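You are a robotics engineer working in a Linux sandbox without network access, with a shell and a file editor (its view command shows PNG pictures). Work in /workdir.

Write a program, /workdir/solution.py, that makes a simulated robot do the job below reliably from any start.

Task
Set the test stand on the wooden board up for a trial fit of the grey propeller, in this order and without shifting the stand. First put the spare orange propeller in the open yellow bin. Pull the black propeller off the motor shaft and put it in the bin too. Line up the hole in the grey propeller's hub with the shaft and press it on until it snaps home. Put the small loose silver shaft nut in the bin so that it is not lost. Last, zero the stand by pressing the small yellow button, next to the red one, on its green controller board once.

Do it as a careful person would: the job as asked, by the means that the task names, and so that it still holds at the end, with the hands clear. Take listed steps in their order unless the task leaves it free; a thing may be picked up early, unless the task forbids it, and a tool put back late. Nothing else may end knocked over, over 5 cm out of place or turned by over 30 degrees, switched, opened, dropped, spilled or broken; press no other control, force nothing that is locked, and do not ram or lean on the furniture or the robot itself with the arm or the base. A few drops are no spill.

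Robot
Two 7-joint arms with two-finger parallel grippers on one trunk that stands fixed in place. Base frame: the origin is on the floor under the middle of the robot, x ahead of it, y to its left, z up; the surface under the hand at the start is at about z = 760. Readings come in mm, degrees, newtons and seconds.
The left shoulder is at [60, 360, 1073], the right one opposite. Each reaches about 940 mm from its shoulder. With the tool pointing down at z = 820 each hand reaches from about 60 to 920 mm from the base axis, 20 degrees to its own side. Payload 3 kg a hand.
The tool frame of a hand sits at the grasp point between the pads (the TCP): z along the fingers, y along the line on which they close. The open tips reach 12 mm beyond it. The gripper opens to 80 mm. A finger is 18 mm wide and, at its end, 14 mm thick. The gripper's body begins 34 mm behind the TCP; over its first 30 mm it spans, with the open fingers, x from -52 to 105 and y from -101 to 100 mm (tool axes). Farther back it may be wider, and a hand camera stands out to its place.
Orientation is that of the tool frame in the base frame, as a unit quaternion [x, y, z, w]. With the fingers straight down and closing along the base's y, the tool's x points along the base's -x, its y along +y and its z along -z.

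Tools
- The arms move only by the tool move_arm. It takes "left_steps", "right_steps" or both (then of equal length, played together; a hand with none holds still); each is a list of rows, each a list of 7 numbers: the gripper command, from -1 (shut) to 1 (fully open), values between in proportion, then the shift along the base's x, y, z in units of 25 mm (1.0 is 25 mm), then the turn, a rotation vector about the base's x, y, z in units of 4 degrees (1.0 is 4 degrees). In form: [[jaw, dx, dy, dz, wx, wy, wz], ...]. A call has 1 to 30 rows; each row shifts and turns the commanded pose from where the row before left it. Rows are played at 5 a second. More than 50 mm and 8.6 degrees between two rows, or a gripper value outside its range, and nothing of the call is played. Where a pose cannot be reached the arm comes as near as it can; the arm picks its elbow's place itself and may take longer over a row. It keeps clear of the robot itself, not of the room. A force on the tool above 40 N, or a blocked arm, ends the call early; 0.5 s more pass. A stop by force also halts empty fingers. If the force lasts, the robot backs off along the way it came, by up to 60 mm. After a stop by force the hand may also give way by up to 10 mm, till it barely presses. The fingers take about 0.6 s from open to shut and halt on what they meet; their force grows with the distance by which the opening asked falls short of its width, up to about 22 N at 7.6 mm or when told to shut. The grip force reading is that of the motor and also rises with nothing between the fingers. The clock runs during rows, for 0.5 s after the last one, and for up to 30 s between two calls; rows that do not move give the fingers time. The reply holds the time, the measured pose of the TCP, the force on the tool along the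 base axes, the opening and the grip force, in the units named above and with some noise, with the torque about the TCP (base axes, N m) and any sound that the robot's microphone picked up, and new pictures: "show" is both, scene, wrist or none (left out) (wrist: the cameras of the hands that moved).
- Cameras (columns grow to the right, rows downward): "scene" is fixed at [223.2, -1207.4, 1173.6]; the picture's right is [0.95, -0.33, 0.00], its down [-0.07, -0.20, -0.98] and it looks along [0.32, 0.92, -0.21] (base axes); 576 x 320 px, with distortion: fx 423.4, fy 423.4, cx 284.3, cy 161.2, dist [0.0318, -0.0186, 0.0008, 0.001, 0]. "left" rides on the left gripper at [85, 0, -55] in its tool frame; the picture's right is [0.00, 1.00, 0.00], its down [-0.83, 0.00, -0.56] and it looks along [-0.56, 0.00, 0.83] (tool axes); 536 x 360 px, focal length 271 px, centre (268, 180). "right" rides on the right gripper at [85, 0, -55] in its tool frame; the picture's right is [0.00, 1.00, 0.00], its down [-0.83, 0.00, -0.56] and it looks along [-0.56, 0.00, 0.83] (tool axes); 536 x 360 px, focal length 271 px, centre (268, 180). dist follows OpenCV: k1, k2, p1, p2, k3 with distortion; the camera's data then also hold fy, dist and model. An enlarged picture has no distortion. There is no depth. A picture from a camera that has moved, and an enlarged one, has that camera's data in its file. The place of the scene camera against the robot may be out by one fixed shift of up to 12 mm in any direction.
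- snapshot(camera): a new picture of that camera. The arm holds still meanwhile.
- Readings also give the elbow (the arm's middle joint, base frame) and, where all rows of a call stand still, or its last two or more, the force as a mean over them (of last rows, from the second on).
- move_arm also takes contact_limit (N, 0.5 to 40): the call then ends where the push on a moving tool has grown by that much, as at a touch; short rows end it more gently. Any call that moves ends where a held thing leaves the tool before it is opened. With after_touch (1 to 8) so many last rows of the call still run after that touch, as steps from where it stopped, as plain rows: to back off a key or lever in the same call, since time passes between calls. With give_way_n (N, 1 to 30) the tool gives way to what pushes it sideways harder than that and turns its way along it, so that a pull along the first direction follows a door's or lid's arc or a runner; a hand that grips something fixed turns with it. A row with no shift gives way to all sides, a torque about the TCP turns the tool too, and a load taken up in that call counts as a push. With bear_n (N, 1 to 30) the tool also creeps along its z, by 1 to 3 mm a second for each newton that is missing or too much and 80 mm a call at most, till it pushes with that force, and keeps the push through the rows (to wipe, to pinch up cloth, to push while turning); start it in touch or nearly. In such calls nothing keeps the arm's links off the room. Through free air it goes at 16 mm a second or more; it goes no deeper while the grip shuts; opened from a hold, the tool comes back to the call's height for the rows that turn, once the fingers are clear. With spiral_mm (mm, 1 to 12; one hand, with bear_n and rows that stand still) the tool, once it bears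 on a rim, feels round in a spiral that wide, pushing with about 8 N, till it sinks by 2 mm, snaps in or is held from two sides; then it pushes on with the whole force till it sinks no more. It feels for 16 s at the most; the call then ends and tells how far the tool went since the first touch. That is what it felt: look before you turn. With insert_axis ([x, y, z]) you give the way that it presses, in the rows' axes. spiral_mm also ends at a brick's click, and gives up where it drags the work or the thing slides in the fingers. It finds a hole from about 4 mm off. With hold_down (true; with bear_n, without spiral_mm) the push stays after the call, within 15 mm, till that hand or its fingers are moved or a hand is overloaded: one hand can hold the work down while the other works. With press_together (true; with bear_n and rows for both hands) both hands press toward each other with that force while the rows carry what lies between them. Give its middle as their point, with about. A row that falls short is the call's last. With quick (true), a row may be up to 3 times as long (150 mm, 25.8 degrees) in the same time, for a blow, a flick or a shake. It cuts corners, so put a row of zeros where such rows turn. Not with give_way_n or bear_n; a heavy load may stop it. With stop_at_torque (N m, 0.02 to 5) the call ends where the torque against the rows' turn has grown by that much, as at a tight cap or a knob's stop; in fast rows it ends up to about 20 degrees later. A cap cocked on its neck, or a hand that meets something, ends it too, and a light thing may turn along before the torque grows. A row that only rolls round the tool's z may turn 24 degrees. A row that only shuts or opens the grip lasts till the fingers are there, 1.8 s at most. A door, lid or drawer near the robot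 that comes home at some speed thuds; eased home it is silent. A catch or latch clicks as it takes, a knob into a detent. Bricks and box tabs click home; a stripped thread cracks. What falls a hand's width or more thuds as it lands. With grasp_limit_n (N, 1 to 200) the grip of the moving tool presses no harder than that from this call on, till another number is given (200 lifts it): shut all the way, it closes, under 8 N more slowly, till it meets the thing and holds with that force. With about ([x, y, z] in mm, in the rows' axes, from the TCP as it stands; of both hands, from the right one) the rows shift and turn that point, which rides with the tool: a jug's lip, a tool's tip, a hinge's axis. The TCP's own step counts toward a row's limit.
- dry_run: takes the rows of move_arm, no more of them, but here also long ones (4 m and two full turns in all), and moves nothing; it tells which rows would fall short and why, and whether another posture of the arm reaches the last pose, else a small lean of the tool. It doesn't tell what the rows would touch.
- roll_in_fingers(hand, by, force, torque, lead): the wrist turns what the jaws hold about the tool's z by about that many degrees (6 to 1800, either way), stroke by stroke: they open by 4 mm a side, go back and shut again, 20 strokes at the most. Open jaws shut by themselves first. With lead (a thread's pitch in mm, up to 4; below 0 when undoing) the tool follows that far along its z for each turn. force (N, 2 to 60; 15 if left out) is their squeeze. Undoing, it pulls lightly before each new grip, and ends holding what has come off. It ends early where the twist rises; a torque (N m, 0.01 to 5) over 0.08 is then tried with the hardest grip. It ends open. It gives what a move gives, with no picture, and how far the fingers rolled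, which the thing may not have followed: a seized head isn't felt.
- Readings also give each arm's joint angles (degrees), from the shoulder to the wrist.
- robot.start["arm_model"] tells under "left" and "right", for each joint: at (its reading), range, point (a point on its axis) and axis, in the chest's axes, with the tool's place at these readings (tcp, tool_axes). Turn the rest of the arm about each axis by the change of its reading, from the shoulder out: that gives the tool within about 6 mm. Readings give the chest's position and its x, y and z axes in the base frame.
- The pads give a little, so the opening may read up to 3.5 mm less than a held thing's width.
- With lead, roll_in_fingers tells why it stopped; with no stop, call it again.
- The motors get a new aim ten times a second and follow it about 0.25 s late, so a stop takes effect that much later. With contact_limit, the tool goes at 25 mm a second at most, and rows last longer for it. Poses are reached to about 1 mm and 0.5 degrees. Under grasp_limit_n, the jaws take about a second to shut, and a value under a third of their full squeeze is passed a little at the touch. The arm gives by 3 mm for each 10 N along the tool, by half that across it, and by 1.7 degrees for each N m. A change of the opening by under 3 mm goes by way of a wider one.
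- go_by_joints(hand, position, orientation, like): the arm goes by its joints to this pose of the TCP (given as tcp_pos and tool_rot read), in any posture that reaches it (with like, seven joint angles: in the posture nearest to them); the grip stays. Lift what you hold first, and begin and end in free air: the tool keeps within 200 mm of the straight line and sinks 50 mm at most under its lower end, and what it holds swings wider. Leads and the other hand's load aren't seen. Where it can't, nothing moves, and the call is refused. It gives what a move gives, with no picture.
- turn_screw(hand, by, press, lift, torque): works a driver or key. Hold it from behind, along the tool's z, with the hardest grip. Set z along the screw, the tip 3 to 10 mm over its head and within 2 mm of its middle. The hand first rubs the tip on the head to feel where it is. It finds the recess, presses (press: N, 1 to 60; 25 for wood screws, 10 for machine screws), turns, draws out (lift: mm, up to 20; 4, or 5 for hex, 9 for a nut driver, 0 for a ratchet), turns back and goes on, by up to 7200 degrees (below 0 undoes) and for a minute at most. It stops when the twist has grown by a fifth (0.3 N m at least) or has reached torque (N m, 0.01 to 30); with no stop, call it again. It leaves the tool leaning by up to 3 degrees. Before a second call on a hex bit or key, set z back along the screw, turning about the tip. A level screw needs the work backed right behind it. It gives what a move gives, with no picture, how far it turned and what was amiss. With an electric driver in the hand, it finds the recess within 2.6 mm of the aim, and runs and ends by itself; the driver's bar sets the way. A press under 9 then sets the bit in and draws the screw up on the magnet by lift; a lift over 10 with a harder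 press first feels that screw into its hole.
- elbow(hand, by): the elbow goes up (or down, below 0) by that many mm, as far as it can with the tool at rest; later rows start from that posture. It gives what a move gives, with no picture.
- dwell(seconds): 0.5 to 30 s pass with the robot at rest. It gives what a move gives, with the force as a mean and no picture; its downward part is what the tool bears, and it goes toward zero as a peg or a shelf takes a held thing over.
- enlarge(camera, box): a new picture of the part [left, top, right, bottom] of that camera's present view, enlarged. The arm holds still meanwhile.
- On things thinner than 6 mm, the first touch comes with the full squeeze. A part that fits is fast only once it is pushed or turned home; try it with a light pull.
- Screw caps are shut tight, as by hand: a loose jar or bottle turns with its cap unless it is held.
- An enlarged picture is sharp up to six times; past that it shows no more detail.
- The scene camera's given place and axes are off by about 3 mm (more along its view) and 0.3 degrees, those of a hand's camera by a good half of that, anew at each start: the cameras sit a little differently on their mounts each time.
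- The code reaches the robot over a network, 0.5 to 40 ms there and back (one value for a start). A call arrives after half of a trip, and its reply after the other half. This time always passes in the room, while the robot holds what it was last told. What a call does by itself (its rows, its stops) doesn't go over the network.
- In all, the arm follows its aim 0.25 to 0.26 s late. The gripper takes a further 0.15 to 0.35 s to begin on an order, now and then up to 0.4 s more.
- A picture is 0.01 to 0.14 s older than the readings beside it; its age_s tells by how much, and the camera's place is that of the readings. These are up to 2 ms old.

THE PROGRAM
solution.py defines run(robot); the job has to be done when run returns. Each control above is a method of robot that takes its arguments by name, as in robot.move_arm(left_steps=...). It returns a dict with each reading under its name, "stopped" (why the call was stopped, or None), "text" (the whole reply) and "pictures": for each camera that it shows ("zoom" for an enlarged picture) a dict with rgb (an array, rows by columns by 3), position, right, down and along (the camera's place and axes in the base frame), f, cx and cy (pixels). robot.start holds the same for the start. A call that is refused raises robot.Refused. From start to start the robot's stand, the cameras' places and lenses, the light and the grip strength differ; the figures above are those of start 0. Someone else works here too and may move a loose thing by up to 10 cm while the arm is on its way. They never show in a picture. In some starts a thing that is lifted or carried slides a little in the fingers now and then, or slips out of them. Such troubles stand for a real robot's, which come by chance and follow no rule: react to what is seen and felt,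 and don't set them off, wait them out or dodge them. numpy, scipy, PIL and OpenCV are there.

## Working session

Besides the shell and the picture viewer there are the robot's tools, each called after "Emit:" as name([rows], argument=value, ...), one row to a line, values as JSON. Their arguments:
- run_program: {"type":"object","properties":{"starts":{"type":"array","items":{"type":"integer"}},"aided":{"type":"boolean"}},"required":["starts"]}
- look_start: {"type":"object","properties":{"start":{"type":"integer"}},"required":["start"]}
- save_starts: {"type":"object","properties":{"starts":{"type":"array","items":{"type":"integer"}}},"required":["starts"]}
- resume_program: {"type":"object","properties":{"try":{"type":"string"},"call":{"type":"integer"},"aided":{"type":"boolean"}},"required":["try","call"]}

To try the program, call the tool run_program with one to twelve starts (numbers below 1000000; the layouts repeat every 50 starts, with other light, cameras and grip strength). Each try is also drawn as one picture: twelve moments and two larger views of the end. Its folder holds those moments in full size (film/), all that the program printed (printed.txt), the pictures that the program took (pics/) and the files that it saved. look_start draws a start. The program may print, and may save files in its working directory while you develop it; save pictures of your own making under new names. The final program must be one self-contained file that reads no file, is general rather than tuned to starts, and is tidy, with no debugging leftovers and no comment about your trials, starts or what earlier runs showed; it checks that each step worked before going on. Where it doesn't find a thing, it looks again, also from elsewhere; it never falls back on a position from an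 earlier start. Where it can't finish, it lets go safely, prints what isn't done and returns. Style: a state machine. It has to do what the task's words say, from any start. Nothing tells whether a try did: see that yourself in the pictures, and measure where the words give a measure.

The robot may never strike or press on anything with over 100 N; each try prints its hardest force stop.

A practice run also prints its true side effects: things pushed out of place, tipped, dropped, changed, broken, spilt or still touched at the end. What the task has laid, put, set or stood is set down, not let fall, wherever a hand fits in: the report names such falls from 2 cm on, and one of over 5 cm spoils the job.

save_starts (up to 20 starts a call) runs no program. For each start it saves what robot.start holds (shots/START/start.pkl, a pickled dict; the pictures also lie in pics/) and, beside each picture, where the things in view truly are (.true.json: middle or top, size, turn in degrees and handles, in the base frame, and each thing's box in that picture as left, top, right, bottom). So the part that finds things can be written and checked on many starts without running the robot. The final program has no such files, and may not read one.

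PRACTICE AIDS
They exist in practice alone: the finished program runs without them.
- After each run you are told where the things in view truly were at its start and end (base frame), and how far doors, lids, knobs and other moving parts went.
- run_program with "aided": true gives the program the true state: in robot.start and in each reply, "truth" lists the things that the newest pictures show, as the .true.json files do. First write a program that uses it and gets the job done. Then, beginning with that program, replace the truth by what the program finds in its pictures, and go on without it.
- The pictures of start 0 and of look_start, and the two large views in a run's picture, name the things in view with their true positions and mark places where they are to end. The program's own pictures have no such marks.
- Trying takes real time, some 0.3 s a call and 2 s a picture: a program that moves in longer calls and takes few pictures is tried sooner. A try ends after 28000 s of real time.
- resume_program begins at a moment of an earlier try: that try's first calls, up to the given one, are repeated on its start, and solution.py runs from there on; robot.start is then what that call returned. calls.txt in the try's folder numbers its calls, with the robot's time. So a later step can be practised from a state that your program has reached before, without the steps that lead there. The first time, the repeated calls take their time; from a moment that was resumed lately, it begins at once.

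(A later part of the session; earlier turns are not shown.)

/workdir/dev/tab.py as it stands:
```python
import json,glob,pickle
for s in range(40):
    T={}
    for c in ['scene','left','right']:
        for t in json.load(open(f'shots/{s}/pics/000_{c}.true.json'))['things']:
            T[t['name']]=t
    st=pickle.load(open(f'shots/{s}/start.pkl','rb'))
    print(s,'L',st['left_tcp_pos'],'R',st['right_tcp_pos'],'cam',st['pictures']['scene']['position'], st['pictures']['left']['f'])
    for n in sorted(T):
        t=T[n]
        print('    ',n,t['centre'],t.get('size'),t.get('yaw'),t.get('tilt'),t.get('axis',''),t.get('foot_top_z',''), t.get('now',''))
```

```bash
cd /workdir; python3 dev/tab.py | grep -E "^[0-9]|grey|motor bell|nut" | awk '{printf "%s ", $0; if ($1=="spinner") print ""}' | sed 's/  */ /g; s/None//g' | cut -c1-330 | tail -21
python3 - <<'E'
from PIL import Image
ims=[Image.open(f'shots/{s}/pics/000_scene.png') for s in range(12)]
W=Image.new('RGB',(576*3,320*4))
for i,m in enumerate(ims): W.paste(m.resize((576,320)),((i%3)*576,(i//3)*320))
W.save('dev/m.png')
print([m.size for m in ims])
E
```

```text
19 L [557.6, 194.0, 1098.9] R [515.1, -223.0, 1200.4] cam [ 292.9 -799.7 1150.8] 270.8 grey propeller [580.0, 0.0, 765.0] [203.0, 19.0, 9.0] 0.0 0 [760.0, 769.0] motor bell [827.0, -63.0, 874.0]    [-0.72, 0.69, 0.0] 0.0 spinner nut [643.0, -120.0, 765.0] [10.0, 10.0, 13.0] -90.0 90 [760.0, 770.0] 
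20 L [604.8, 196.0, 1152.6] R [566.9, -369.7, 1103.9] cam [ 978.3 -1218.6 1181.7] 270.8 motor bell [827.0, -113.0, 874.0]    [-0.72, 0.69, 0.0] 0.0 spinner nut [643.0, -170.0, 765.0] [10.0, 10.0, 13.0] -90.0 90 [760.0, 770.0] 
21 L [650.7, 141.7, 1132.8] R [564.6, -235.5, 1189.5] cam [ 266.5 -1167.9 1274.3] 270.8 grey propeller [480.0, 0.0, 765.0] [203.0, 19.0, 9.0] 0.0 0 [760.0, 769.0] motor bell [727.0, -63.0, 874.0]    [-0.72, 0.69, 0.0] 0.0 spinner nut [543.0, -120.0, 765.0] [10.0, 10.0, 13.0] -90.0 90 [760.0, 770.0] 
22 L [653.3, 211.0, 1182.5] R [476.4, -349.8, 1096.7] cam [1385.1 26. 1285.4] 270.8 motor bell [777.0, -113.0, 874.0]    [-0.72, 0.69, 0.0] 0.0 spinner nut [593.0, -170.0, 765.0] [10.0, 10.0, 13.0] -90.0 90 [760.0, 770.0] 
23 L [641.7, 203.4, 1150.3] R [494.8, -293.2, 1128.2] cam [1125.7 607.5 1244.4] 270.8 grey propeller [530.0, 0.0, 765.0] [203.0, 19.0, 9.0] 0.0 0 [760.0, 769.0] motor bell [777.0, -63.0, 874.0]    [-0.72, 0.69, 0.0] 0.0 spinner nut [593.0, -120.0, 765.0] [10.0, 10.0, 13.0] -90.0 90 [760.0, 770.0] 
24 L [567.7, 187.2, 1115.1] R [501.0, -357.1, 1100.9] cam [ 29.9 -745.5 1133.3] 270.8 grey propeller [530.0, -50.0, 765.0] [203.0, 19.0, 9.0] 0.0 0 [760.0, 769.0] motor bell [777.0, -113.0, 874.0]    [-0.72, 0.69, 0.0] 0.0 spinner nut [593.0, -170.0, 765.0] [10.0, 10.0, 13.0] -90.0 90 [760.0, 770.0] 
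25 L [602.0, 251.2, 1155.2] R [608.7, -324.3, 1171.8] cam [ 115.7 -721.9 1251.3] 270.8 motor bell [777.0, -63.0, 874.0]    [-0.72, 0.69, 0.0] 0.0 spinner nut [593.0, -120.0, 765.0] [10.0, 10.0, 13.0] -90.0 90 [760.0, 770.0] 
26 L [519.9, 112.3, 1191.1] R [501.9, -364.9, 1199.5] cam [ -0. -659.3 1317.5] 270.8 motor bell [777.0, -113.0, 874.0]    [-0.72, 0.69, 0.0] 0.0 spinner nut [593.0, -170.0, 765.0] [10.0, 10.0, 13.0] -90.0 90 [760.0, 770.0] 
27 L [490.2, 193.6, 1170.3] R [572.2, -293.2, 1176.3] cam [ 108.2 -1057.8 1351.3] 270.8 motor bell [827.0, -63.0, 874.0]    [-0.72, 0.69, 0.0] 0.0 spinner nut [643.0, -120.0, 765.0] [10.0, 10.0, 13.0] -90.0 90 [760.0, 770.0] 
28 L [589.8, 134.4, 1134.5] R [577.4, -302.9, 1101.4] cam [1207. -474. 1328.5] 270.8 grey propeller [530.0, 0.0, 765.0] [203.0, 19.0, 9.0] 0.0 0 [760.0, 769.0] motor bell [777.0, -63.0, 874.0]    [-0.72, 0.69, 0.0] 0.0 spinner nut [593.0, -120.0, 765.0] [10.0, 10.0, 13.0] -90.0 90 [760.0, 770.0] 
29 L [594.4, 187.8, 1136.5] R [434.3, -276.4, 1141.7] cam [1014.2 -656.9 1339.9] 270.8 grey propeller [530.0, 0.0, 765.0] [203.0, 19.0, 9.0] 0.0 0 [760.0, 769.0] motor bell [777.0, -63.0, 874.0]    [-0.72, 0.69, 0.0] 0.0 spinner nut [593.0, -120.0, 765.0] [10.0, 10.0, 13.0] -90.0 90 [760.0, 770.0] 
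30 L [661.9, 166.4, 1141.9] R [592.1, -276.3, 1162.1] cam [ 397.8 -828.1 1222.6] 270.8 grey propeller [530.0, 0.0, 765.0] [203.0, 19.0, 9.0] 0.0 0 [760.0, 769.0] motor bell [777.0, -63.0, 874.0]    [-0.72, 0.69, 0.0] 0.0 spinner nut [593.0, -120.0, 765.0] [10.0, 10.0, 13.0] -90.0 90 [760.0, 770.0] 
31 L [512.9, 204.4, 1113.6] R [550.9, -301.0, 1192.0] cam [ 538.3 -840.1 1232.3] 270.8 grey propeller [530.0, 0.0, 765.0] [203.0, 19.0, 9.0] 0.0 0 [760.0, 769.0] motor bell [777.0, -63.0, 874.0]    [-0.72, 0.69, 0.0] 0.0 spinner nut [593.0, -120.0, 765.0] [10.0, 10.0, 13.0] -90.0 90 [760.0, 770.0] 
32 L [611.0, 145.5, 1201.7] R [531.8, -231.8, 1144.5] cam [ 396. -828.2 1271.6] 270.8 motor bell [677.0, -63.0, 874.0]    [-0.72, 0.69, 0.0] 0.0 spinner nut [493.0, -120.0, 765.0] [10.0, 10.0, 13.0] -90.0 90 [760.0, 770.0] 
33 L [545.5, 230.0, 1107.4] R [529.6, -339.4, 1163.9] cam [ 208.4 -776.3 1194.6] 270.8 grey propeller [580.0, 0.0, 765.0] [203.0, 19.0, 9.0] 0.0 0 [760.0, 769.0] motor bell [827.0, -63.0, 874.0]    [-0.72, 0.69, 0.0] 0.0 spinner nut [643.0, -120.0, 765.0] [10.0, 10.0, 13.0] -90.0 90 [760.0, 770.0] 
34 L [634.6, 211.1, 1197.2] R [518.2, -215.3, 1122.2] cam [1320.5 -253.4 1326.4] 270.8 grey propeller [530.0, 0.0, 765.0] [203.0, 19.0, 9.0] 0.0 0 [760.0, 769.0] motor bell [777.0, -63.0, 874.0]    [-0.72, 0.69, 0.0] 0.0 spinner nut [593.0, -120.0, 765.0] [10.0, 10.0, 13.0] -90.0 90 [760.0, 770.0] 
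35 L [526.9, 116.3, 1113.1] R [553.6, -230.8, 1105.9] cam [ 440.4 -840. 1204.5] 270.8 grey propeller [530.0, 0.0, 765.0] [203.0, 19.0, 9.0] 0.0 0 [760.0, 769.0] motor bell [777.0, -63.0, 874.0]    [-0.72, 0.69, 0.0] 0.0 spinner nut [593.0, -120.0, 765.0] [10.0, 10.0, 13.0] -90.0 90 [760.0, 770.0] 
36 L [649.8, 222.8, 1185.7] R [545.6, -279.5, 1156.6] cam [ 105.5 -707.6 1236.9] 270.8 motor bell [777.0, -63.0, 874.0]    [-0.72, 0.69, 0.0] 0.0 spinner nut [593.0, -120.0, 765.0] [10.0, 10.0, 13.0] -90.0 90 [760.0, 770.0] 
37 L [638.6, 230.5, 1105.3] R [534.7, -221.3, 1203.9] cam [1074.4 -612.5 1336.1] 270.8 grey propeller [530.0, 0.0, 765.0] [203.0, 19.0, 9.0] 0.0 0 [760.0, 769.0] motor bell [777.0, -63.0, 874.0]    [-0.72, 0.69, 0.0] 0.0 spinner nut [593.0, -120.0, 765.0] [10.0, 10.0, 13.0] -90.0 90 [760.0, 770.0] 
38 L [643.8, 153.0, 1195.5] R [476.0, -221.4, 1128.1] cam [1143.3 -628.5 1143.4] 270.8 grey propeller [530.0, 0.0, 765.0] [203.0, 19.0, 9.0] 0.0 0 [760.0, 769.0] motor bell [777.0, -63.0, 874.0]    [-0.72, 0.69, 0.0] 0.0 spinner nut [593.0, -120.0, 765.0] [10.0, 10.0, 13.0] -90.0 90 [760.0, 770.0] 
39 L [531.0, 135.4, 1153.3] R [596.4, -269.5, 1200.0] cam [1643.9 471.3 1426.2] 270.8 grey propeller [580.0, 0.0, 765.0] [203.0, 19.0, 9.0] 0.0 0 [760.0, 769.0] motor bell [827.0, -63.0, 874.0]    [-0.72, 0.69, 0.0] 0.0 spinner nut [643.0, -120.0, 765.0] [10.0, 10.0, 13.0] -90.0 90 [760.0, 770.0] 
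[(576, 320), (576, 320), (576, 320), (576, 320), (576, 320), (576, 320), (576, 320), (576, 320), (576, 320), (576, 320), (576, 320), (576, 320)]
```

View /workdir/dev/m.png

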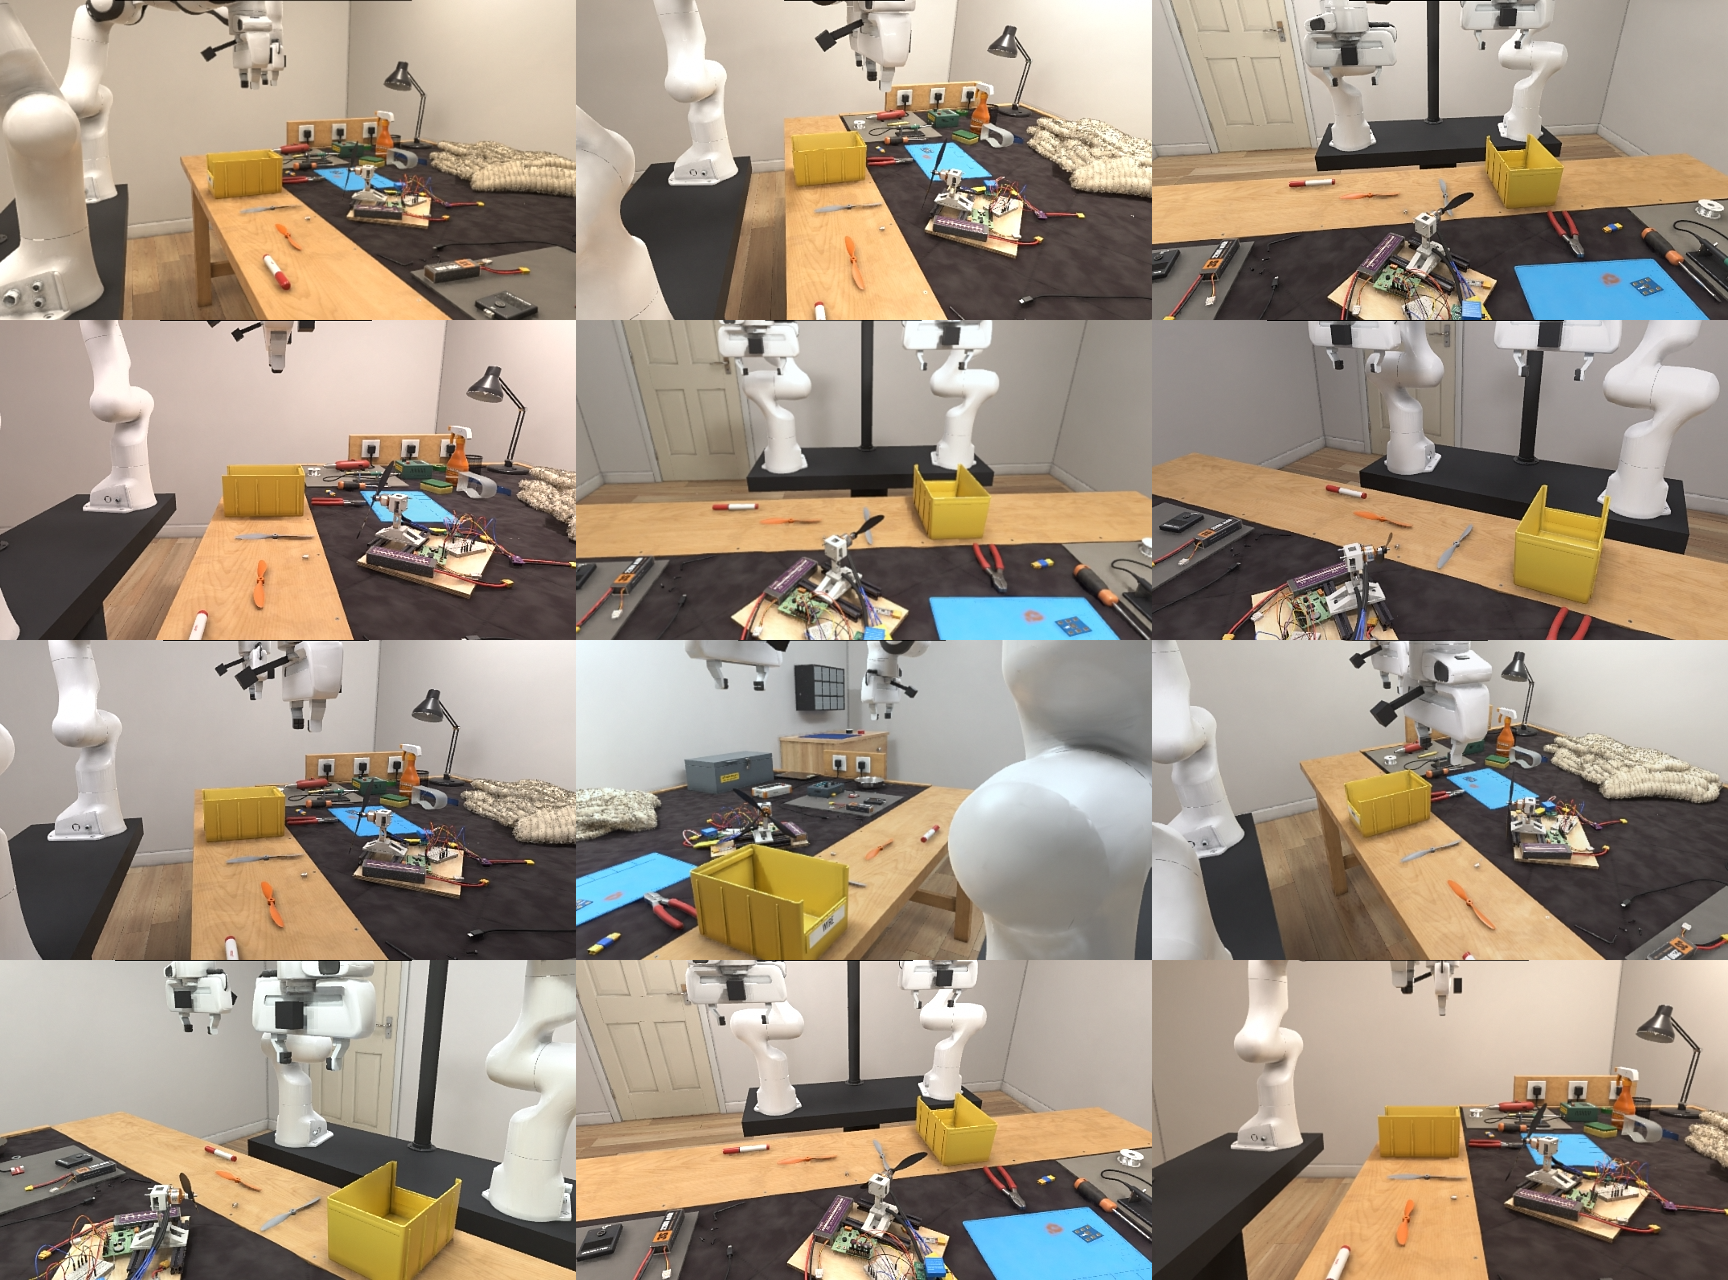

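```bash
cd /workdir; cat > dev/lib0.py <<'E'
import numpy as np, cv2, math, pickle, os
from scipy.spatial.transform import Rotation as Rot
DOWN = np.array([[-1.,0,0],[0,1,0],[0,0,-1]])
def unit(v):
    v=np.asarray(v,float); return v/np.linalg.norm(v)
def rot(axis,deg): return Rot.from_rotvec(unit(axis)*math.radians(deg)).as_matrix()
CAM_P=np.array([85.,0,-55]); CAM_A=unit([-0.562,0,0.8272])
class H:
    def __init__(s,robot):
        s.r=robot; s.last=robot.start; s.jaw={'left':1.,'right':1.}; s.n=0
    def pose(s,h):
        return np.array(s.last[h+'_tcp_pos'],float), Rot.from_quat(s.last[h+'_tool_rot']).as_matrix()
    def upd(s,r):
        if 'left_tcp_pos' in r: s.last=r
        return r
    def go(s,h,p=None,R=None,jaw=None,step=40,astep=7,hold=0,**k):
        p0,R0=s.pose(h)
        p=p0 if p is None else np.asarray(p,float); R=R0 if R is None else R
        if jaw is not None: s.jaw[h]=jaw
        d=p-p0; w=np.degrees(Rot.from_matrix(R@R0.T).as_rotvec())
        n=max(1,int(math.ceil(max(np.linalg.norm(d)/step,np.linalg.norm(w)/astep))))
        rows=[[s.jaw[h],*(d/n/25),*(w/n/4)]]*n+[[s.jaw[h],0,0,0,0,0,0]]*hold
        rows=[[float(x) for x in r] for r in rows]
        while rows:
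            r=s.upd(s.r.move_arm(**{h+'_steps':rows[:30]},**k)); rows=rows[30:]
            if r['stopped']: break
        q,Q=s.pose(h)
        print('go',h,np.round(p,1),'err',np.round(q-p,1),round(np.degrees(Rot.from_matrix(Q@R.T).magnitude()),2),'F',r[h+'_contact_force'],'w',r[h+'_gripper_width'],r[h+'_finger_force'],'J',r[h+'_joint angles'],'stop',r['stopped'], 'TXT', s.extra(r))
        return r
    def extra(s,r):
        return ' | '.join(l for l in r['text'].split('\n') if not l.startswith(('left_','right_','chest','t:')))
    def shot(s,cam,name,box=None):
        r=s.r.snapshot(camera=cam) if box is None else s.r.enlarge(camera=cam,box=[int(b) for b in box])
        s.upd(r)
        pic=r['pictures'][cam if box is None else 'zoom']
        pickle.dump(dict(pic,read={k:v for k,v in s.last.items() if k!='pictures'}),open(name+'.pkl','wb'))
        cv2.imwrite(name+'.png',pic['rgb'][:,:,::-1])
        return pic
    def look(s,h,target,dist,R):
        cam=np.asarray(target,float)-dist*(R@CAM_A)
        return s.go(h,cam-R@CAM_P,R)
def proj(pic,P):
    d=np.asarray(P,float)-pic['position']
    z=d@pic['along']
    return np.stack([pic['cx']+pic['f']*(d@pic['right'])/z,pic['cy']+pic['f']*(d@pic['down'])/z],-1)
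def zoom(h,cam,name,P,mag):
    pic=h.r.snapshot(camera=cam)['pictures'][cam]
    u,v=proj(pic,P); H_,W_=pic['rgb'].shape[:2]; w=W_/mag; hh=H_/mag
    u=min(max(u,w/2),W_-w/2); v=min(max(v,hh/2),H_-hh/2)
    return h.shot(cam,name,[u-w/2,v-hh/2,u+w/2,v+hh/2])
def truth(r,name):
    for t in r.get('truth',[]):
        if t['name']==name: return t
E
cat > dev/e1.py <<'E'
def run(robot):
    h=H(robot)
    print(os.getcwd(), os.listdir('.'), os.path.exists('/workdir/dev'))
    print(robot.start.get('truth'))
    print([m for m in dir(robot) if not m.startswith('_')])
    # camera straight down over the stand
    Rv=rot([0,1,0],34.2)@DOWN
    print(Rv@CAM_A)
    h.go('left',[560,250,1150])
    h.look('right',[850,-130,780],330,rot([0,1,0],15)@DOWN)
    r=h.shot('right','top')
    print(h.last['text'])
    zoom(h,'right','top_z2',[850,-130,800],2)
    zoom(h,'right','top_z5',[860,-170,780],5)
    h.go('right',[600,-300,1100],DOWN)
    h.look('right',[590,-150,760],300,Rv)
    h.shot('right','parts')
    zoom(h,'right','nut',[643,-170,765],6)
    zoom(h,'right','grey',[580,-50,765],6)
    zoom(h,'right','orange',[550,-270,765],4)
    h.go('right',[500,-300,1100],DOWN)
    Rl=rot([0,0,1],-44)@rot([0,1,0],-20)@DOWN
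    h.look('left',[811,-97,874],250,Rl)
    h.shot('left','front')
    zoom(h,'left','front_z2',[811,-97,874],2)
    zoom(h,'left','front_z6',[811,-97,874],6)
    h.go('left',[600,150,1100],DOWN)
    h.look('left',[550,180,760],380,Rv)
    h.shot('left','bin')
E
cat dev/lib0.py dev/e1.py > solution.py
```

```text
(no output)
```

Emit:
run_program(starts=[0], aided=true)

```text
start 0: the program ran to its end; ended at 19 s after 26 calls; force stops 0; side effects: none; picture: runs/004_start0/film.png
truly, at the start (base frame, mm): orange propeller middle [550.0, -270.0, 765.0], turned -90.0 degrees; parts bin middle [550.0, 180.0, 822.0], turned -90.0 degrees; motor bell middle [827.0, -113.0, 874.0], turned to 0.0 degrees (shut 0.0, open 360.0); black propeller middle [811.0, -97.0, 874.0], turned -134.0 degrees; spinner nut middle [643.0, -170.0, 765.0], turned -90.0 degrees; grey propeller middle [580.0, -50.0, 765.0], turned 0.0 degrees; pliers middle [785.0, 217.0, 768.0], turned -8.0 degrees; marker pen middle [460.0, -450.0, 769.0], turned -90.0 degrees
truly, at the end (base frame, mm): orange propeller middle [550.0, -270.0, 765.0], turned -90.0 degrees; parts bin middle [550.0, 180.0, 822.0], turned -90.0 degrees; motor bell middle [827.0, -113.0, 874.0], turned to 0.0 degrees (shut 0.0, open 360.0); black propeller middle [811.0, -97.0, 874.0], turned -134.0 degrees; spinner nut middle [643.0, -170.0, 765.0], turned -90.0 degrees; zero button middle [910.0, -233.0, 785.0], slid to -0.0 (shut 0.0, open 1.0); pliers middle [785.0, 217.0, 768.0], turned -8.0 degrees; grey propeller middle [580.0, -50.0, 765.0], turned 0.0 degrees; marker pen middle [460.0, -450.0, 769.0], turned -90.0 degrees; plug adapter middle [781.0, 347.0, 764.0], turned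 -75.0 degrees; 4 mm hex key middle [730.0, -465.0, 762.0], turned -70.0 degrees
truly, parts that move: motor bell turns from 0 (shut) to 360 (open) degrees: 0 at the start, 0 to 0 on the way, 0 at the end; zero button slides from 0 (shut) to 1 (open) mm: -0 at the start, -0 to -0 on the way, -0 at the end
.0]
go right [ 809.4 -130.  1016.5] err [-43.7 -14.1  15.6] 2.04 F [0.0, 0.0, 0.8] w 80.0 0.1 J [14.2, 61.7, 6.2, 25.6, -1.5, 105.3, 17.4] stop None TXT right hand out of reach, approached as far as the arm can: row 9 (row 9: the arm is stretched; short by 10.0 mm and 0.0 degrees) | right joints allow a turn about the tool's z of: [100.0, -230.0]
t: 4.0
left_tcp_pos: [557.9, 248.5, 1149.4]
left_tool_rot: [0.0, 1.0, 0.0, 0.0]
left_contact_force: [0.3, 0.3, -0.2]
left_ft_torque: [-0.04, 0.0, 0.0]
left_gripper_width: 80.2
left_finger_force: 0.0
left_joint angles: [13.5, -9.1, -0.8, 117.3, -0.1, 71.8, 12.7]
left_elbow: [91.6, 356.3, 1397.3]
right_tcp_pos: [765.7, -144.1, 1032.1]
right_tool_rot: [-0.001, 0.994, 0.002, -0.113]
right_contact_force: [0.0, 0.0, 0.8]
right_ft_torque: [0.0, -0.02, -0.01]
right_gripper_width: 80.0
right_finger_force: 0.1
right_joint angles: [14.2, 61.7, 6.2, 25.6, -1.5, 105.3, 17.4]
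right_elbow: [365.2, -273.8, 1150.1]
right hand out of reach, approached as far as the arm can: row 9 (row 9: the arm is stretched; short by 10.0 mm and 0.0 degrees)
right joints allow a turn about the tool's z of: [100.0, -230.0]
chest position: [-0.1, -0.0, 1073.1]
chest axes: [[1.0, 0.0, 0.0001], [0.0, 1.0, -0.0001], [-0.0001, 0.0001, 1.0]]
go right [ 600. -300. 1100.] err [3.3 2.7 0.2] 0.28 F [1.0, 0.4, 0.2] w 80.0 0.0 J [3.7, -1.3, 2.9, 115.7, -0.2, 65.7, 6.8] stop None TXT right joints allow a turn about the tool's z of: [110.0, -210.0]
go right [ 629.4 -150.   966.7] err [-0.9 -1.7 -0.4] 0.28 F [0.0, -0.2, 0.2] w 80.0 0.0 J [10.8, 38.0, 8.2, 77.2, 5.3, 97.6, 18.1] stop None TXT right joints allow a turn about the tool's z of: [110.0, -260.0]
go right [ 500. -300. 1100.] err [-2.5 -1.   3.2] 0.34 F [0.1, 0.1, -1.3] w 80.0 0.1 J [4.2, -19.7, 3.1, 134.7, 1.5, 65.0, 6.3] stop None TXT right joints allow a turn about the tool's z of: [120.0, -260.0]
go left [736.1 -24.7 997.7] err [6.  1.5 1.2] 0.12 F [0.5, -0.6, 1.0] w 80.2 0.1 J [21.1, 37.0, 9.7, 82.2, -0.7, 42.0, -15.6] stop None TXT left joints allow a turn about the tool's z of: [210.0, -150.0]
go left [ 600.  150. 1100.] err [-2.7  1.4  0.5] 0.36 F [0.2, 0.5, 0.2] w 80.2 0.0 J [20.2, 3.7, 1.0, 109.6, 0.3, 66.6, 21.0] stop None TXT left joints allow a turn about the tool's z of: [230.0, -90.0]
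go left [ 589.4  180.  1046.7] err [ 0.2 -1.2  0.3] 0.38 F [0.5, 0.0, -0.7] w 80.2 0.0 J [15.5, 25.2, 0.1, 85.3, 8.5, 102.7, 14.8] stop None TXT left joints allow a turn about the tool's z of: [230.0, -110.0]
```

```bash
cd /workdir; ls -R runs/004_start0 | head -70; head -c 3000 runs/004_start0/printed.txt; cat runs/004_start0/calls.txt | head -20
```

```text
runs/004_start0:
bin.pkl
bin.png
calls.txt
film
film.png
front.pkl
front.png
front_z2.pkl
front_z2.png
front_z6.pkl
front_z6.png
grey.pkl
grey.png
nut.pkl
nut.png
orange.pkl
orange.png
parts.pkl
parts.png
pics
printed.txt
solution.py
top.pkl
top.png
top_z2.pkl
top_z2.png
top_z5.pkl
top_z5.png

runs/004_start0/film:
00_0s.png
01_0s.png
02_7s.png
03_7s.png
04_7s.png
05_7s.png
06_15s.png
07_15s.png
08_15s.png
09_15s.png
10_19s.png
11_19s.png

runs/004_start0/pics:
000_left.json
000_left.png
000_right.json
000_right.png
000_scene.json
000_scene.png
003_right.json
003_right.png
004_right.json
004_right.png
005_zoom.json
005_zoom.png
006_right.json
006_right.png
007_zoom.json
007_zoom.png
011_right.json
011_right.png
012_right.json
012_right.png
013_zoom.json
013_zoom.png
014_right.json
014_right.png
015_zoom.json
/workdir/runs/004_start0 ['.link', 'solution.py', 'printed.txt', 'pics'] True
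[{'name': 'orange propeller', 'centre': [550.0, -270.0, 765.0], 'size': [178.0, 21.0, 10.0], 'yaw': -90.0, 'tilt': 0, 'foot_top_z': [760.0, 770.0]}, {'name': 'parts bin', 'centre': [550.0, 180.0, 822.0], 'size': [150.0, 235.0, 125.0], 'yaw': -90.0, 'tilt': 0, 'foot_top_z': [760.0, 885.0], 'handles': [[436.0, 180.0, 825.0]]}, {'name': 'motor bell', 'centre': [827.0, -113.0, 874.0], 'moves': 'turns', 'axis': [-0.72, 0.69, 0.0], 'pivot': [841.0, -126.0, 874.0], 'now': 0.0, 'shut_open': [0.0, 360.0]}, {'name': 'black propeller', 'centre': [811.0, -97.0, 874.0], 'size': [159.0, 154.0, 9.0], 'yaw': -134.0, 'tilt': 90, 'foot_top_z': [798.0, 951.0]}, {'name': 'spinner nut', 'centre': [643.0, -170.0, 765.0], 'size': [10.0, 10.0, 13.0], 'yaw': -90.0, 'tilt': 90, 'foot_top_z': [760.0, 770.0]}, {'name': 'grey propeller', 'centre': [580.0, -50.0, 765.0], 'size': [203.0, 19.0, 9.0], 'yaw': 0.0, 'tilt': 0, 'foot_top_z': [760.0, 769.0]}, {'name': 'pliers', 'centre': [785.0, 217.0, 768.0], 'size': [173.0, 40.0, 16.0], 'yaw': -8.0, 'tilt': 1, 'foot_top_z': [758.0, 777.0], 'handles': [[746.0, 230.0, 767.0]]}, {'name': 'marker pen', 'centre': [460.0, -450.0, 769.0], 'size': [135.0, 20.0, 18.0], 'yaw': -90.0, 'tilt': 0, 'foot_top_z': [760.0, 778.0]}]
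['Refused', 'start']
[-1.36080352e-04  0.00000000e+00 -9.99999991e-01]
go left [ 560.  250. 1150.] err [-1.8 -1.2 -1.3] 0.28 F [-0.3, -0.1, 0.0] w 80.2 0.1 J [13.5, -9.1, -0.9, 117.5, 0.0, 71.5, 12.5] stop None TXT left joints allow a turn about the tool's z of: [220.0, -100.0]
go right [ 809.4 -130.  1016.5] err [-43.7 -14.1  15.6] 2.04 F [0.0, 0.0, 0.8] w 80.0 0.1 J [14.2, 61.7, 6.2, 25.6, -1.5, 105.3, 17.4] stop None TXT right hand out of reach, approached as far as the arm can: row 9 (row 9: the arm is stretched; short by 10.0 mm and 0.0 degrees) | right joints allow a turn about the tool's z of: [100.0, -230.0]
t: 4.0
left_tcp_pos: [557.9, 248.5, 1149.4]
left_tool_rot: [0.0, 1.0, 0.0, 0.0]
left_contact_force: [0.3, 0.3, -0.2]
left_ft_torque: [-0.04, 0.0, 0.0]
left_gripper_width: 80.2
left_finger_force: 0.0
left_joint angles: [13.5, -9.1, -0.8, 117.3, -0.1, 71.8, 12.7]
left_elbow: [91.6, 356.3, 1397.3]
right_tcp_pos: [765.7, -144.1, 1032.1]
right_tool_rot: [-0.001, 0.994, 0.002, -0.113]
right_contact_force: [0.0, 0.0, 0.8]
right_ft_torque: [0.0, -0.02, -0.01]
right_gripper_width: 80.0
right_finger_force: 0.1
right_joint angles: [14.2, 61.7, 6.2, 25.6, -1.5, 105.3, 17.4]
right_elbow: [365.2, -273.8, 1150.1]
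right hand out of reach, approached as far as the arm can: row 9 (row 9: the arm is stretched; short by 10.0 mm and 0.0 degrees)
right joints allow a turn about the tool's z of: [100.0, -230.0]
chest position: [-0.1, -0.0, 1073.1]
chest axes: [[1.0, 0.0, 0.0001], [0.0, 1.0, -0.0001], [-0.0001, 0.0001, 1.0]]
go right [ 600. -300. 1100.] err [3.3 2.7 0.2] 0.28 F [1.0, 0.4, 0.2] w 80.0 0.0 J [3.7, -1.3, 2.9, 115.7, -0.2, 65.7, 6.8] stop None1 1.4 s move_arm
2 4.0 s move_arm
3 4.0 s snapshot
4 4.1 s snapshot
5 4.1 s enlarge
6 4.2 s snapshot
7 4.2 s enlarge
8 7.4 s move_arm
9 9.8 s move_arm
10 9.9 s snapshot
11 10.0 s snapshot
12 10.0 s enlarge
13 10.1 s snapshot
14 10.1 s enlarge
15 10.2 s snapshot
16 10.2 s enlarge
17 12.1 s move_arm
18 14.6 s move_arm
19 14.6 s snapshot
20 14.7 s snapshot
```

View /workdir/runs/004_start0/film.png

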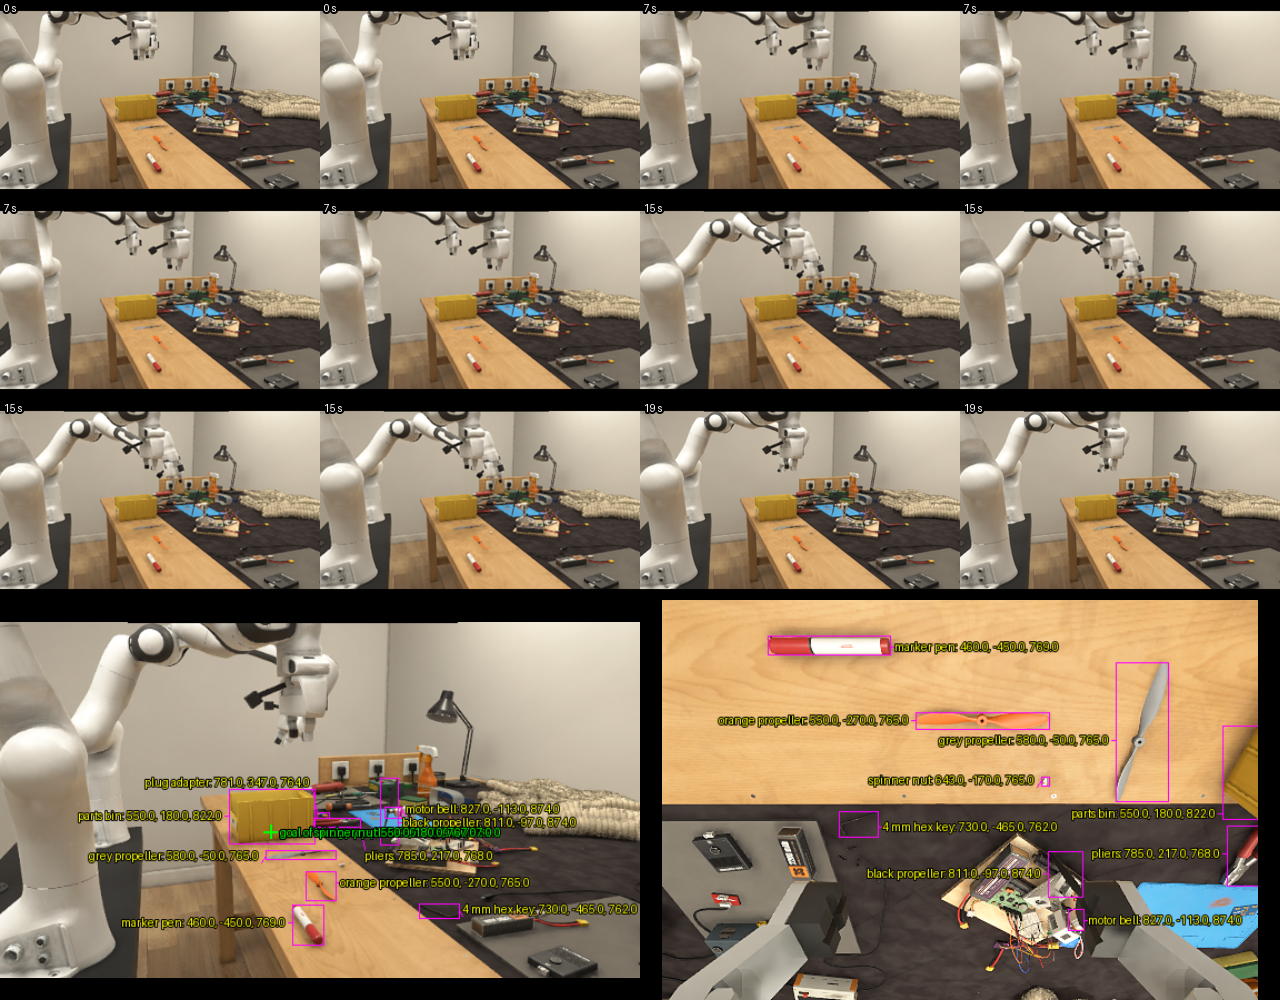

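```bash
cd /workdir; cat > dev/mont.py <<'E'
import sys
from PIL import Image, ImageDraw
def mont(files,cols=3,scale=1.0,out='/workdir/dev/m.png'):
    ims=[Image.open(f).convert('RGB') for f in files]
    ims=[m.resize((int(m.width*scale),int(m.height*scale)),Image.LANCZOS) for m in ims]
    w=max(m.width for m in ims); h=max(m.height for m in ims)
    W=Image.new('RGB',(w*min(cols,len(ims)),h*((len(ims)+cols-1)//cols)))
    d=ImageDraw.Draw(W)
    for i,m in enumerate(ims):
        W.paste(m,((i%cols)*w,(i//cols)*h)); d.text(((i%cols)*w+3,(i//cols)*h+3),files[i][-32:],fill=(0,255,0))
    W.save(out); print([m.size for m in ims][:3],W.size)
if __name__=='__main__':
    mont(sys.argv[3:],int(sys.argv[1]),float(sys.argv[2]))
E
cd runs/004_start0; python3 ../../dev/mont.py 2 1 top.png top_z2.png top_z5.png front.png front_z2.png front_z6.png; cp ../../dev/m.png ../../dev/m1.png;  python3 ../../dev/mont.py 3 0.8 parts.png nut.png grey.png orange.png bin.png
```

```text
[(536, 360), (536, 360), (536, 360)] (1072, 1080)
[(428, 288), (428, 288), (428, 288)] (1284, 576)
```

View /workdir/dev/m1.png

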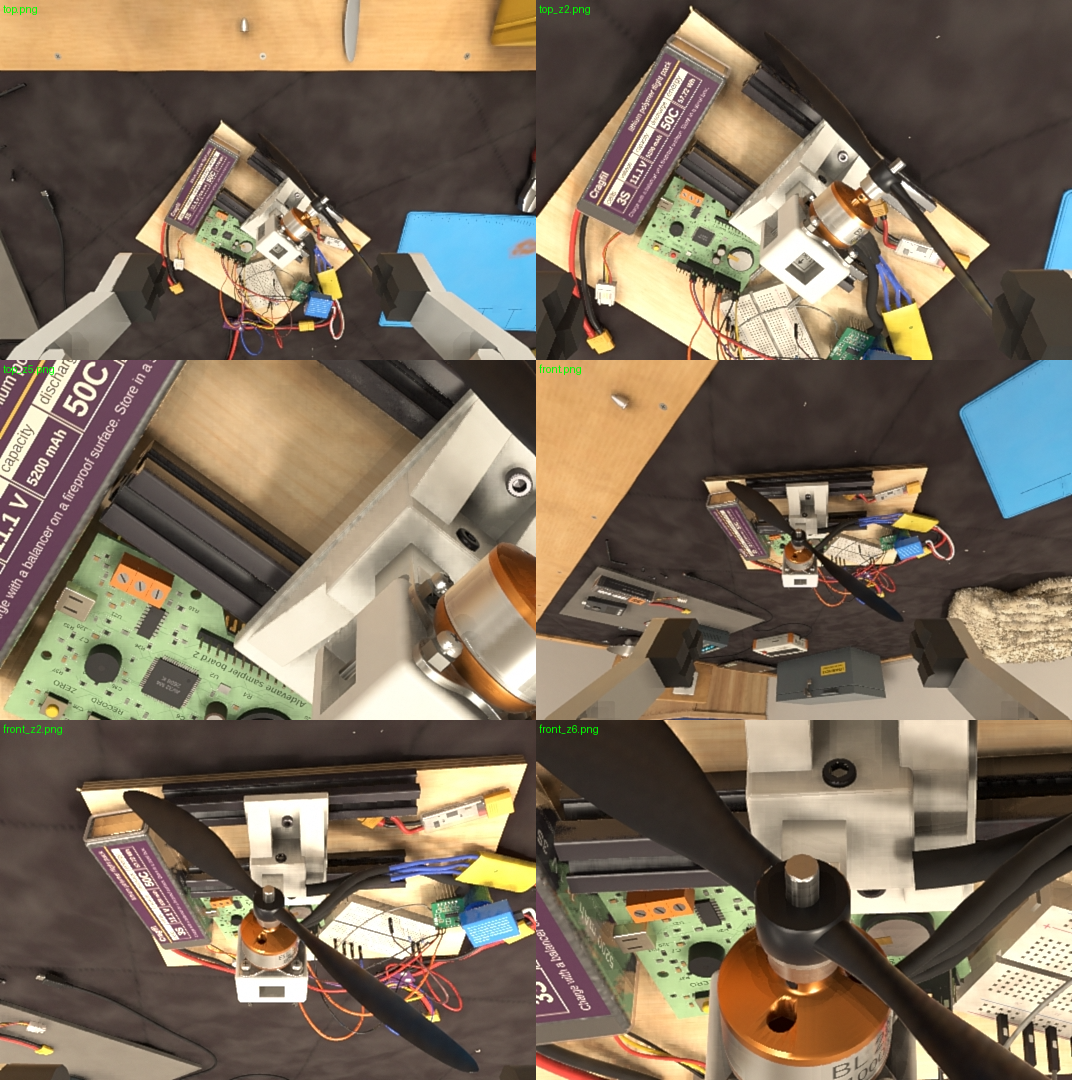

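View /workdir/dev/m.png

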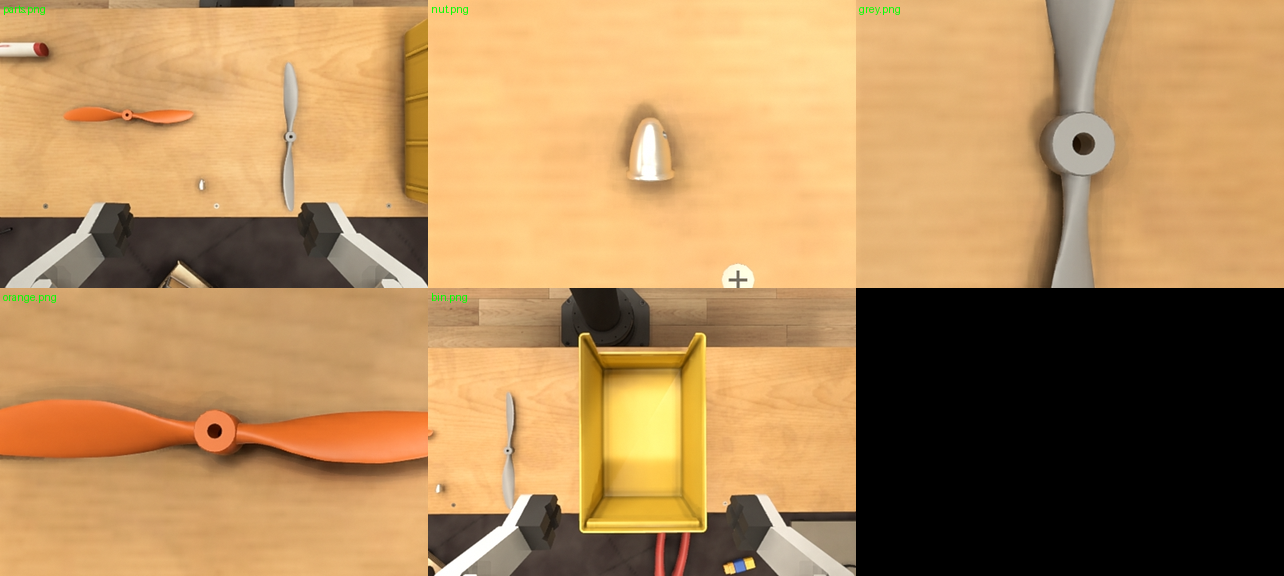

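```bash
cd /workdir; cat > dev/e2.py <<'E'
def run(robot):
    h=H(robot)
    B=[910,-233,785]
    h.go('left',[560,300,1150])
    h.go('right',[830,-260,930],rot([0,1,0],-15)@DOWN)
    h.shot('right','b0'); zoom(h,'right','b0z',B,4)
    h.go('right',[860,-300,900],rot([0,0,1],40)@rot([0,1,0],-25)@DOWN)
    h.shot('right','b1'); zoom(h,'right','b1z',B,4)
    h.go('right',[830,-350,830],rot([0,0,1],50)@rot([0,1,0],-45)@DOWN)
    h.shot('right','b2'); zoom(h,'right','b2z',B,4)
    h.go('right',[800,-300,1000],rot([0,0,1],50)@rot([0,1,0],-25)@DOWN)
    h.go('right',[550,-200,1000],DOWN,jaw=-1,hold=3)
    h.shot('right','closed'); zoom(h,'right','closedz',h.pose('right')[0],3)
    # left camera looks along -y at the right hand
    Rl=rot([0,0,1],-90)@rot([0,1,0],-55.8)@DOWN
    h.look('left',[550,-200,1020],350,Rl)
    h.shot('left','hand_side'); zoom(h,'left','hand_sidez',[530,-200,1040],2);zoom(h,'left','hand_sidez6',[550,-200,1005],6)
    h.go('right',[550,-200,1000],rot([0,0,1],90)@DOWN,hold=2)
    h.shot('left','hand_front'); zoom(h,'left','hand_frontz',[550,-200,1040],2);zoom(h,'left','hand_frontz6',[550,-200,1005],6)
    h.go('right',jaw=0,hold=4)
    zoom(h,'left','hand_frontz6o',[550,-200,1005],6)
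    h.go('right',[450,-300,1100],DOWN,jaw=1)
    h.go('left',[500,180,1100],DOWN)
    h.look('left',[550,180,800],330,rot([0,1,0],-10)@DOWN)
    h.shot('left','bin1')
    h.go('left',[450,250,1150],DOWN)
    h.look('right',[550,180,800],400,rot([0,0,1],90)@rot([0,1,0],-30)@DOWN)
    h.shot('right','bin2')
    h.look('right',[811,-97,860],300,rot([0,0,1],46)@rot([0,1,0],-35)@DOWN)
    h.shot('right','side'); zoom(h,'right','sidez',[820,-105,850],2); zoom(h,'right','sidez6',[815,-101,874],6)
E
cat dev/lib0.py dev/e2.py > solution.py
```

```text
(no output)
```

Emit:
run_program(starts=[0])

```text
start 0: the program ran to its end; ended at 40 s after 46 calls; force stops 0; side effects: none; picture: runs/005_start0/film.png
truly, at the start (base frame, mm): orange propeller middle [550.0, -270.0, 765.0], turned -90.0 degrees; parts bin middle [550.0, 180.0, 822.0], turned -90.0 degrees; motor bell middle [827.0, -113.0, 874.0], turned to 0.0 degrees (shut 0.0, open 360.0); black propeller middle [811.0, -97.0, 874.0], turned -134.0 degrees; spinner nut middle [643.0, -170.0, 765.0], turned -90.0 degrees; grey propeller middle [580.0, -50.0, 765.0], turned 0.0 degrees; pliers middle [785.0, 217.0, 768.0], turned -8.0 degrees; marker pen middle [460.0, -450.0, 769.0], turned -90.0 degrees
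truly, at the end (base frame, mm): orange propeller middle [550.0, -270.0, 765.0], turned -90.0 degrees; parts bin middle [550.0, 180.0, 822.0], turned -90.0 degrees; motor bell middle [827.0, -113.0, 874.0], turned to 0.0 degrees (shut 0.0, open 360.0); black propeller middle [811.0, -97.0, 874.0], turned -134.0 degrees; spinner nut middle [643.0, -170.0, 765.0], turned -90.0 degrees; big battery middle [830.0, -230.0, 781.0], turned 148.0 degrees; grey propeller middle [580.0, -50.0, 765.0], turned 0.0 degrees; thrust stand middle [917.0, -165.0, 825.0], turned -90.0 degrees; controller board middle [905.0, -197.0, 784.0], turned -29.0 degrees; balance wire middle [919.0, -267.0, 780.0]; balance wire middle [918.0, -267.0, 778.0]; balance wire middle [918.0, -268.0, 776.0]; jumper wire middle [969.0, -190.0, 832.0]; jumper wire middle [961.0, -152.0, 824.0]; battery lead middle [937.0, -288.0, 774.0]; battery lead middle [937.0, -295.0, 774.0]
truly, parts that move: motor bell turns from 0 (shut) to 360 (open) degrees: 0 at the start, 0 to 0 on the way, 0 at the end; zero button slides from 0 (shut) to 1 (open) mm: -0 at the start, -0 to -0 on the way, -0 at the end; record button slides from 0 (shut) to 1 (open) mm: -0 at the start, -0 to -0 on the way, -0 at the end
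50.  830.] err [-0.2 -0.7 -0.1] 0.16 F [0.4, 0.3, -0.3] w 80.0 0.1 J [-39.3, 63.4, 45.9, 89.9, 5.9, 18.3, -76.4] stop None TXT right joints allow a turn about the tool's z of: [220.0, -170.0]
go right [ 800. -300. 1000.] err [-2.4 -3.7  1.5] 0.39 F [0.2, 0.7, -0.1] w 80.0 0.1 J [-26.9, 34.4, 34.2, 93.1, 0.8, 40.6, -50.5] stop None TXT right joints allow a turn about the tool's z of: [190.0, -180.0]
go right [ 550. -200. 1000.] err [ 2.8  4.3 -2.3] 0.2 F [0.0, -0.8, -0.4] w 0.0 17.7 J [-11.0, 0.4, 29.5, 129.6, -0.2, 50.1, 18.4] stop None TXT right joints allow a turn about the tool's z of: [100.0, -220.0]
go left [ 550.    56.7 1059.4] err [3.2 2.4 0.6] 0.23 F [0.7, -0.3, 1.2] w 80.2 0.0 J [33.7, 1.6, -13.7, 127.4, 72.0, 55.2, -117.3] stop None TXT left joints allow a turn about the tool's z of: [90.0, -230.0]
go right [ 550. -200. 1000.] err [-1.4 -0.1  1.7] 0.4 F [0.4, 0.4, 0.6] w 0.0 16.9 J [-9.6, -0.8, 27.7, 130.2, 0.4, 50.8, -72.0] stop None TXT right joints allow a turn about the tool's z of: [190.0, -130.0]
go right [ 548.6 -200.1 1001.7] err [ 0.   0.  -0.1] 0.0 F [0.7, 0.2, -0.5] w 40.1 0.0 J [-9.6, -0.8, 27.7, 130.2, 0.4, 50.8, -72.0] stop None TXT right joints allow a turn about the tool's z of: [190.0, -130.0]
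go right [ 450. -300. 1100.] err [-0.2 -1.  -1.5] 0.46 F [0.3, -0.3, -0.9] w 79.9 0.0 J [-21.9, -32.3, 27.1, 142.8, 15.3, 66.9, -4.5] stop None TXT right joints allow a turn about the tool's z of: [160.0, -270.0]
go left [ 500.  180. 1100.] err [-0.4 -1.3  1.2] 0.47 F [-0.8, 0.2, -0.5] w 80.2 0.0 J [14.2, -14.0, 7.6, 129.5, 2.2, 64.1, 21.0] stop None TXT left joints allow a turn about the tool's z of: [230.0, -100.0]
go left [413.2 180.  997.2] err [-1.5 -1.3  0.2] 0.29 F [0.4, -0.1, -0.7] w 80.2 0.0 J [18.1, -25.0, 11.0, 158.3, -0.1, 37.8, 28.4] stop None TXT left joints allow a turn about the tool's z of: [280.0, -130.0]
go left [ 450.  250. 1150.] err [ 2.9  1.3 -0.1] 0.11 F [-0.2, -0.2, -0.3] w 80.2 0.0 J [14.5, -27.3, 0.8, 134.5, 0.4, 72.8, 15.1] stop None TXT left joints allow a turn about the tool's z of: [280.0, -160.0]
go right [550. -79. 969.] err [-1.3  0.5  0.1] 0.41 F [-0.2, -0.2, -1.2] w 79.9 0.0 J [0.0, 7.7, 25.8, 129.8, 40.8, 37.3, -96.7] stop None TXT right joints allow a turn about the tool's z of: [210.0, -110.0]
go right [ 686.5 -225.9  970.3] err [1.2 1.2 2.4] 0.36 F [0.2, -0.2, 0.8] w 79.9 0.0 J [-4.4, 15.6, 17.4, 122.2, 48.8, 19.5, -77.8] stop None TXT right joints allow a turn about the tool's z of: [200.0, -210.0]
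```

```bash
cd /workdir/runs/005_start0; python3 ../../dev/mont.py 2 1 b0.png b0z.png b1.png b1z.png b2.png b2z.png; cp ../../dev/m.png ../../dev/m1.png;  python3 ../../dev/mont.py 3 1 hand_side.png hand_sidez.png hand_sidez6.png hand_front.png hand_frontz.png hand_frontz6.png hand_frontz6o.png closed.png closedz.png; cp ../../dev/m.png ../../dev/m2.png; python3 ../../dev/mont.py 3 1 bin1.png bin2.png side.png sidez.png sidez6.png
```

```text
[(536, 360), (536, 360), (536, 360)] (1072, 1080)
[(536, 360), (536, 360), (536, 360)] (1608, 1080)
[(536, 360), (536, 360), (536, 360)] (1608, 720)
```

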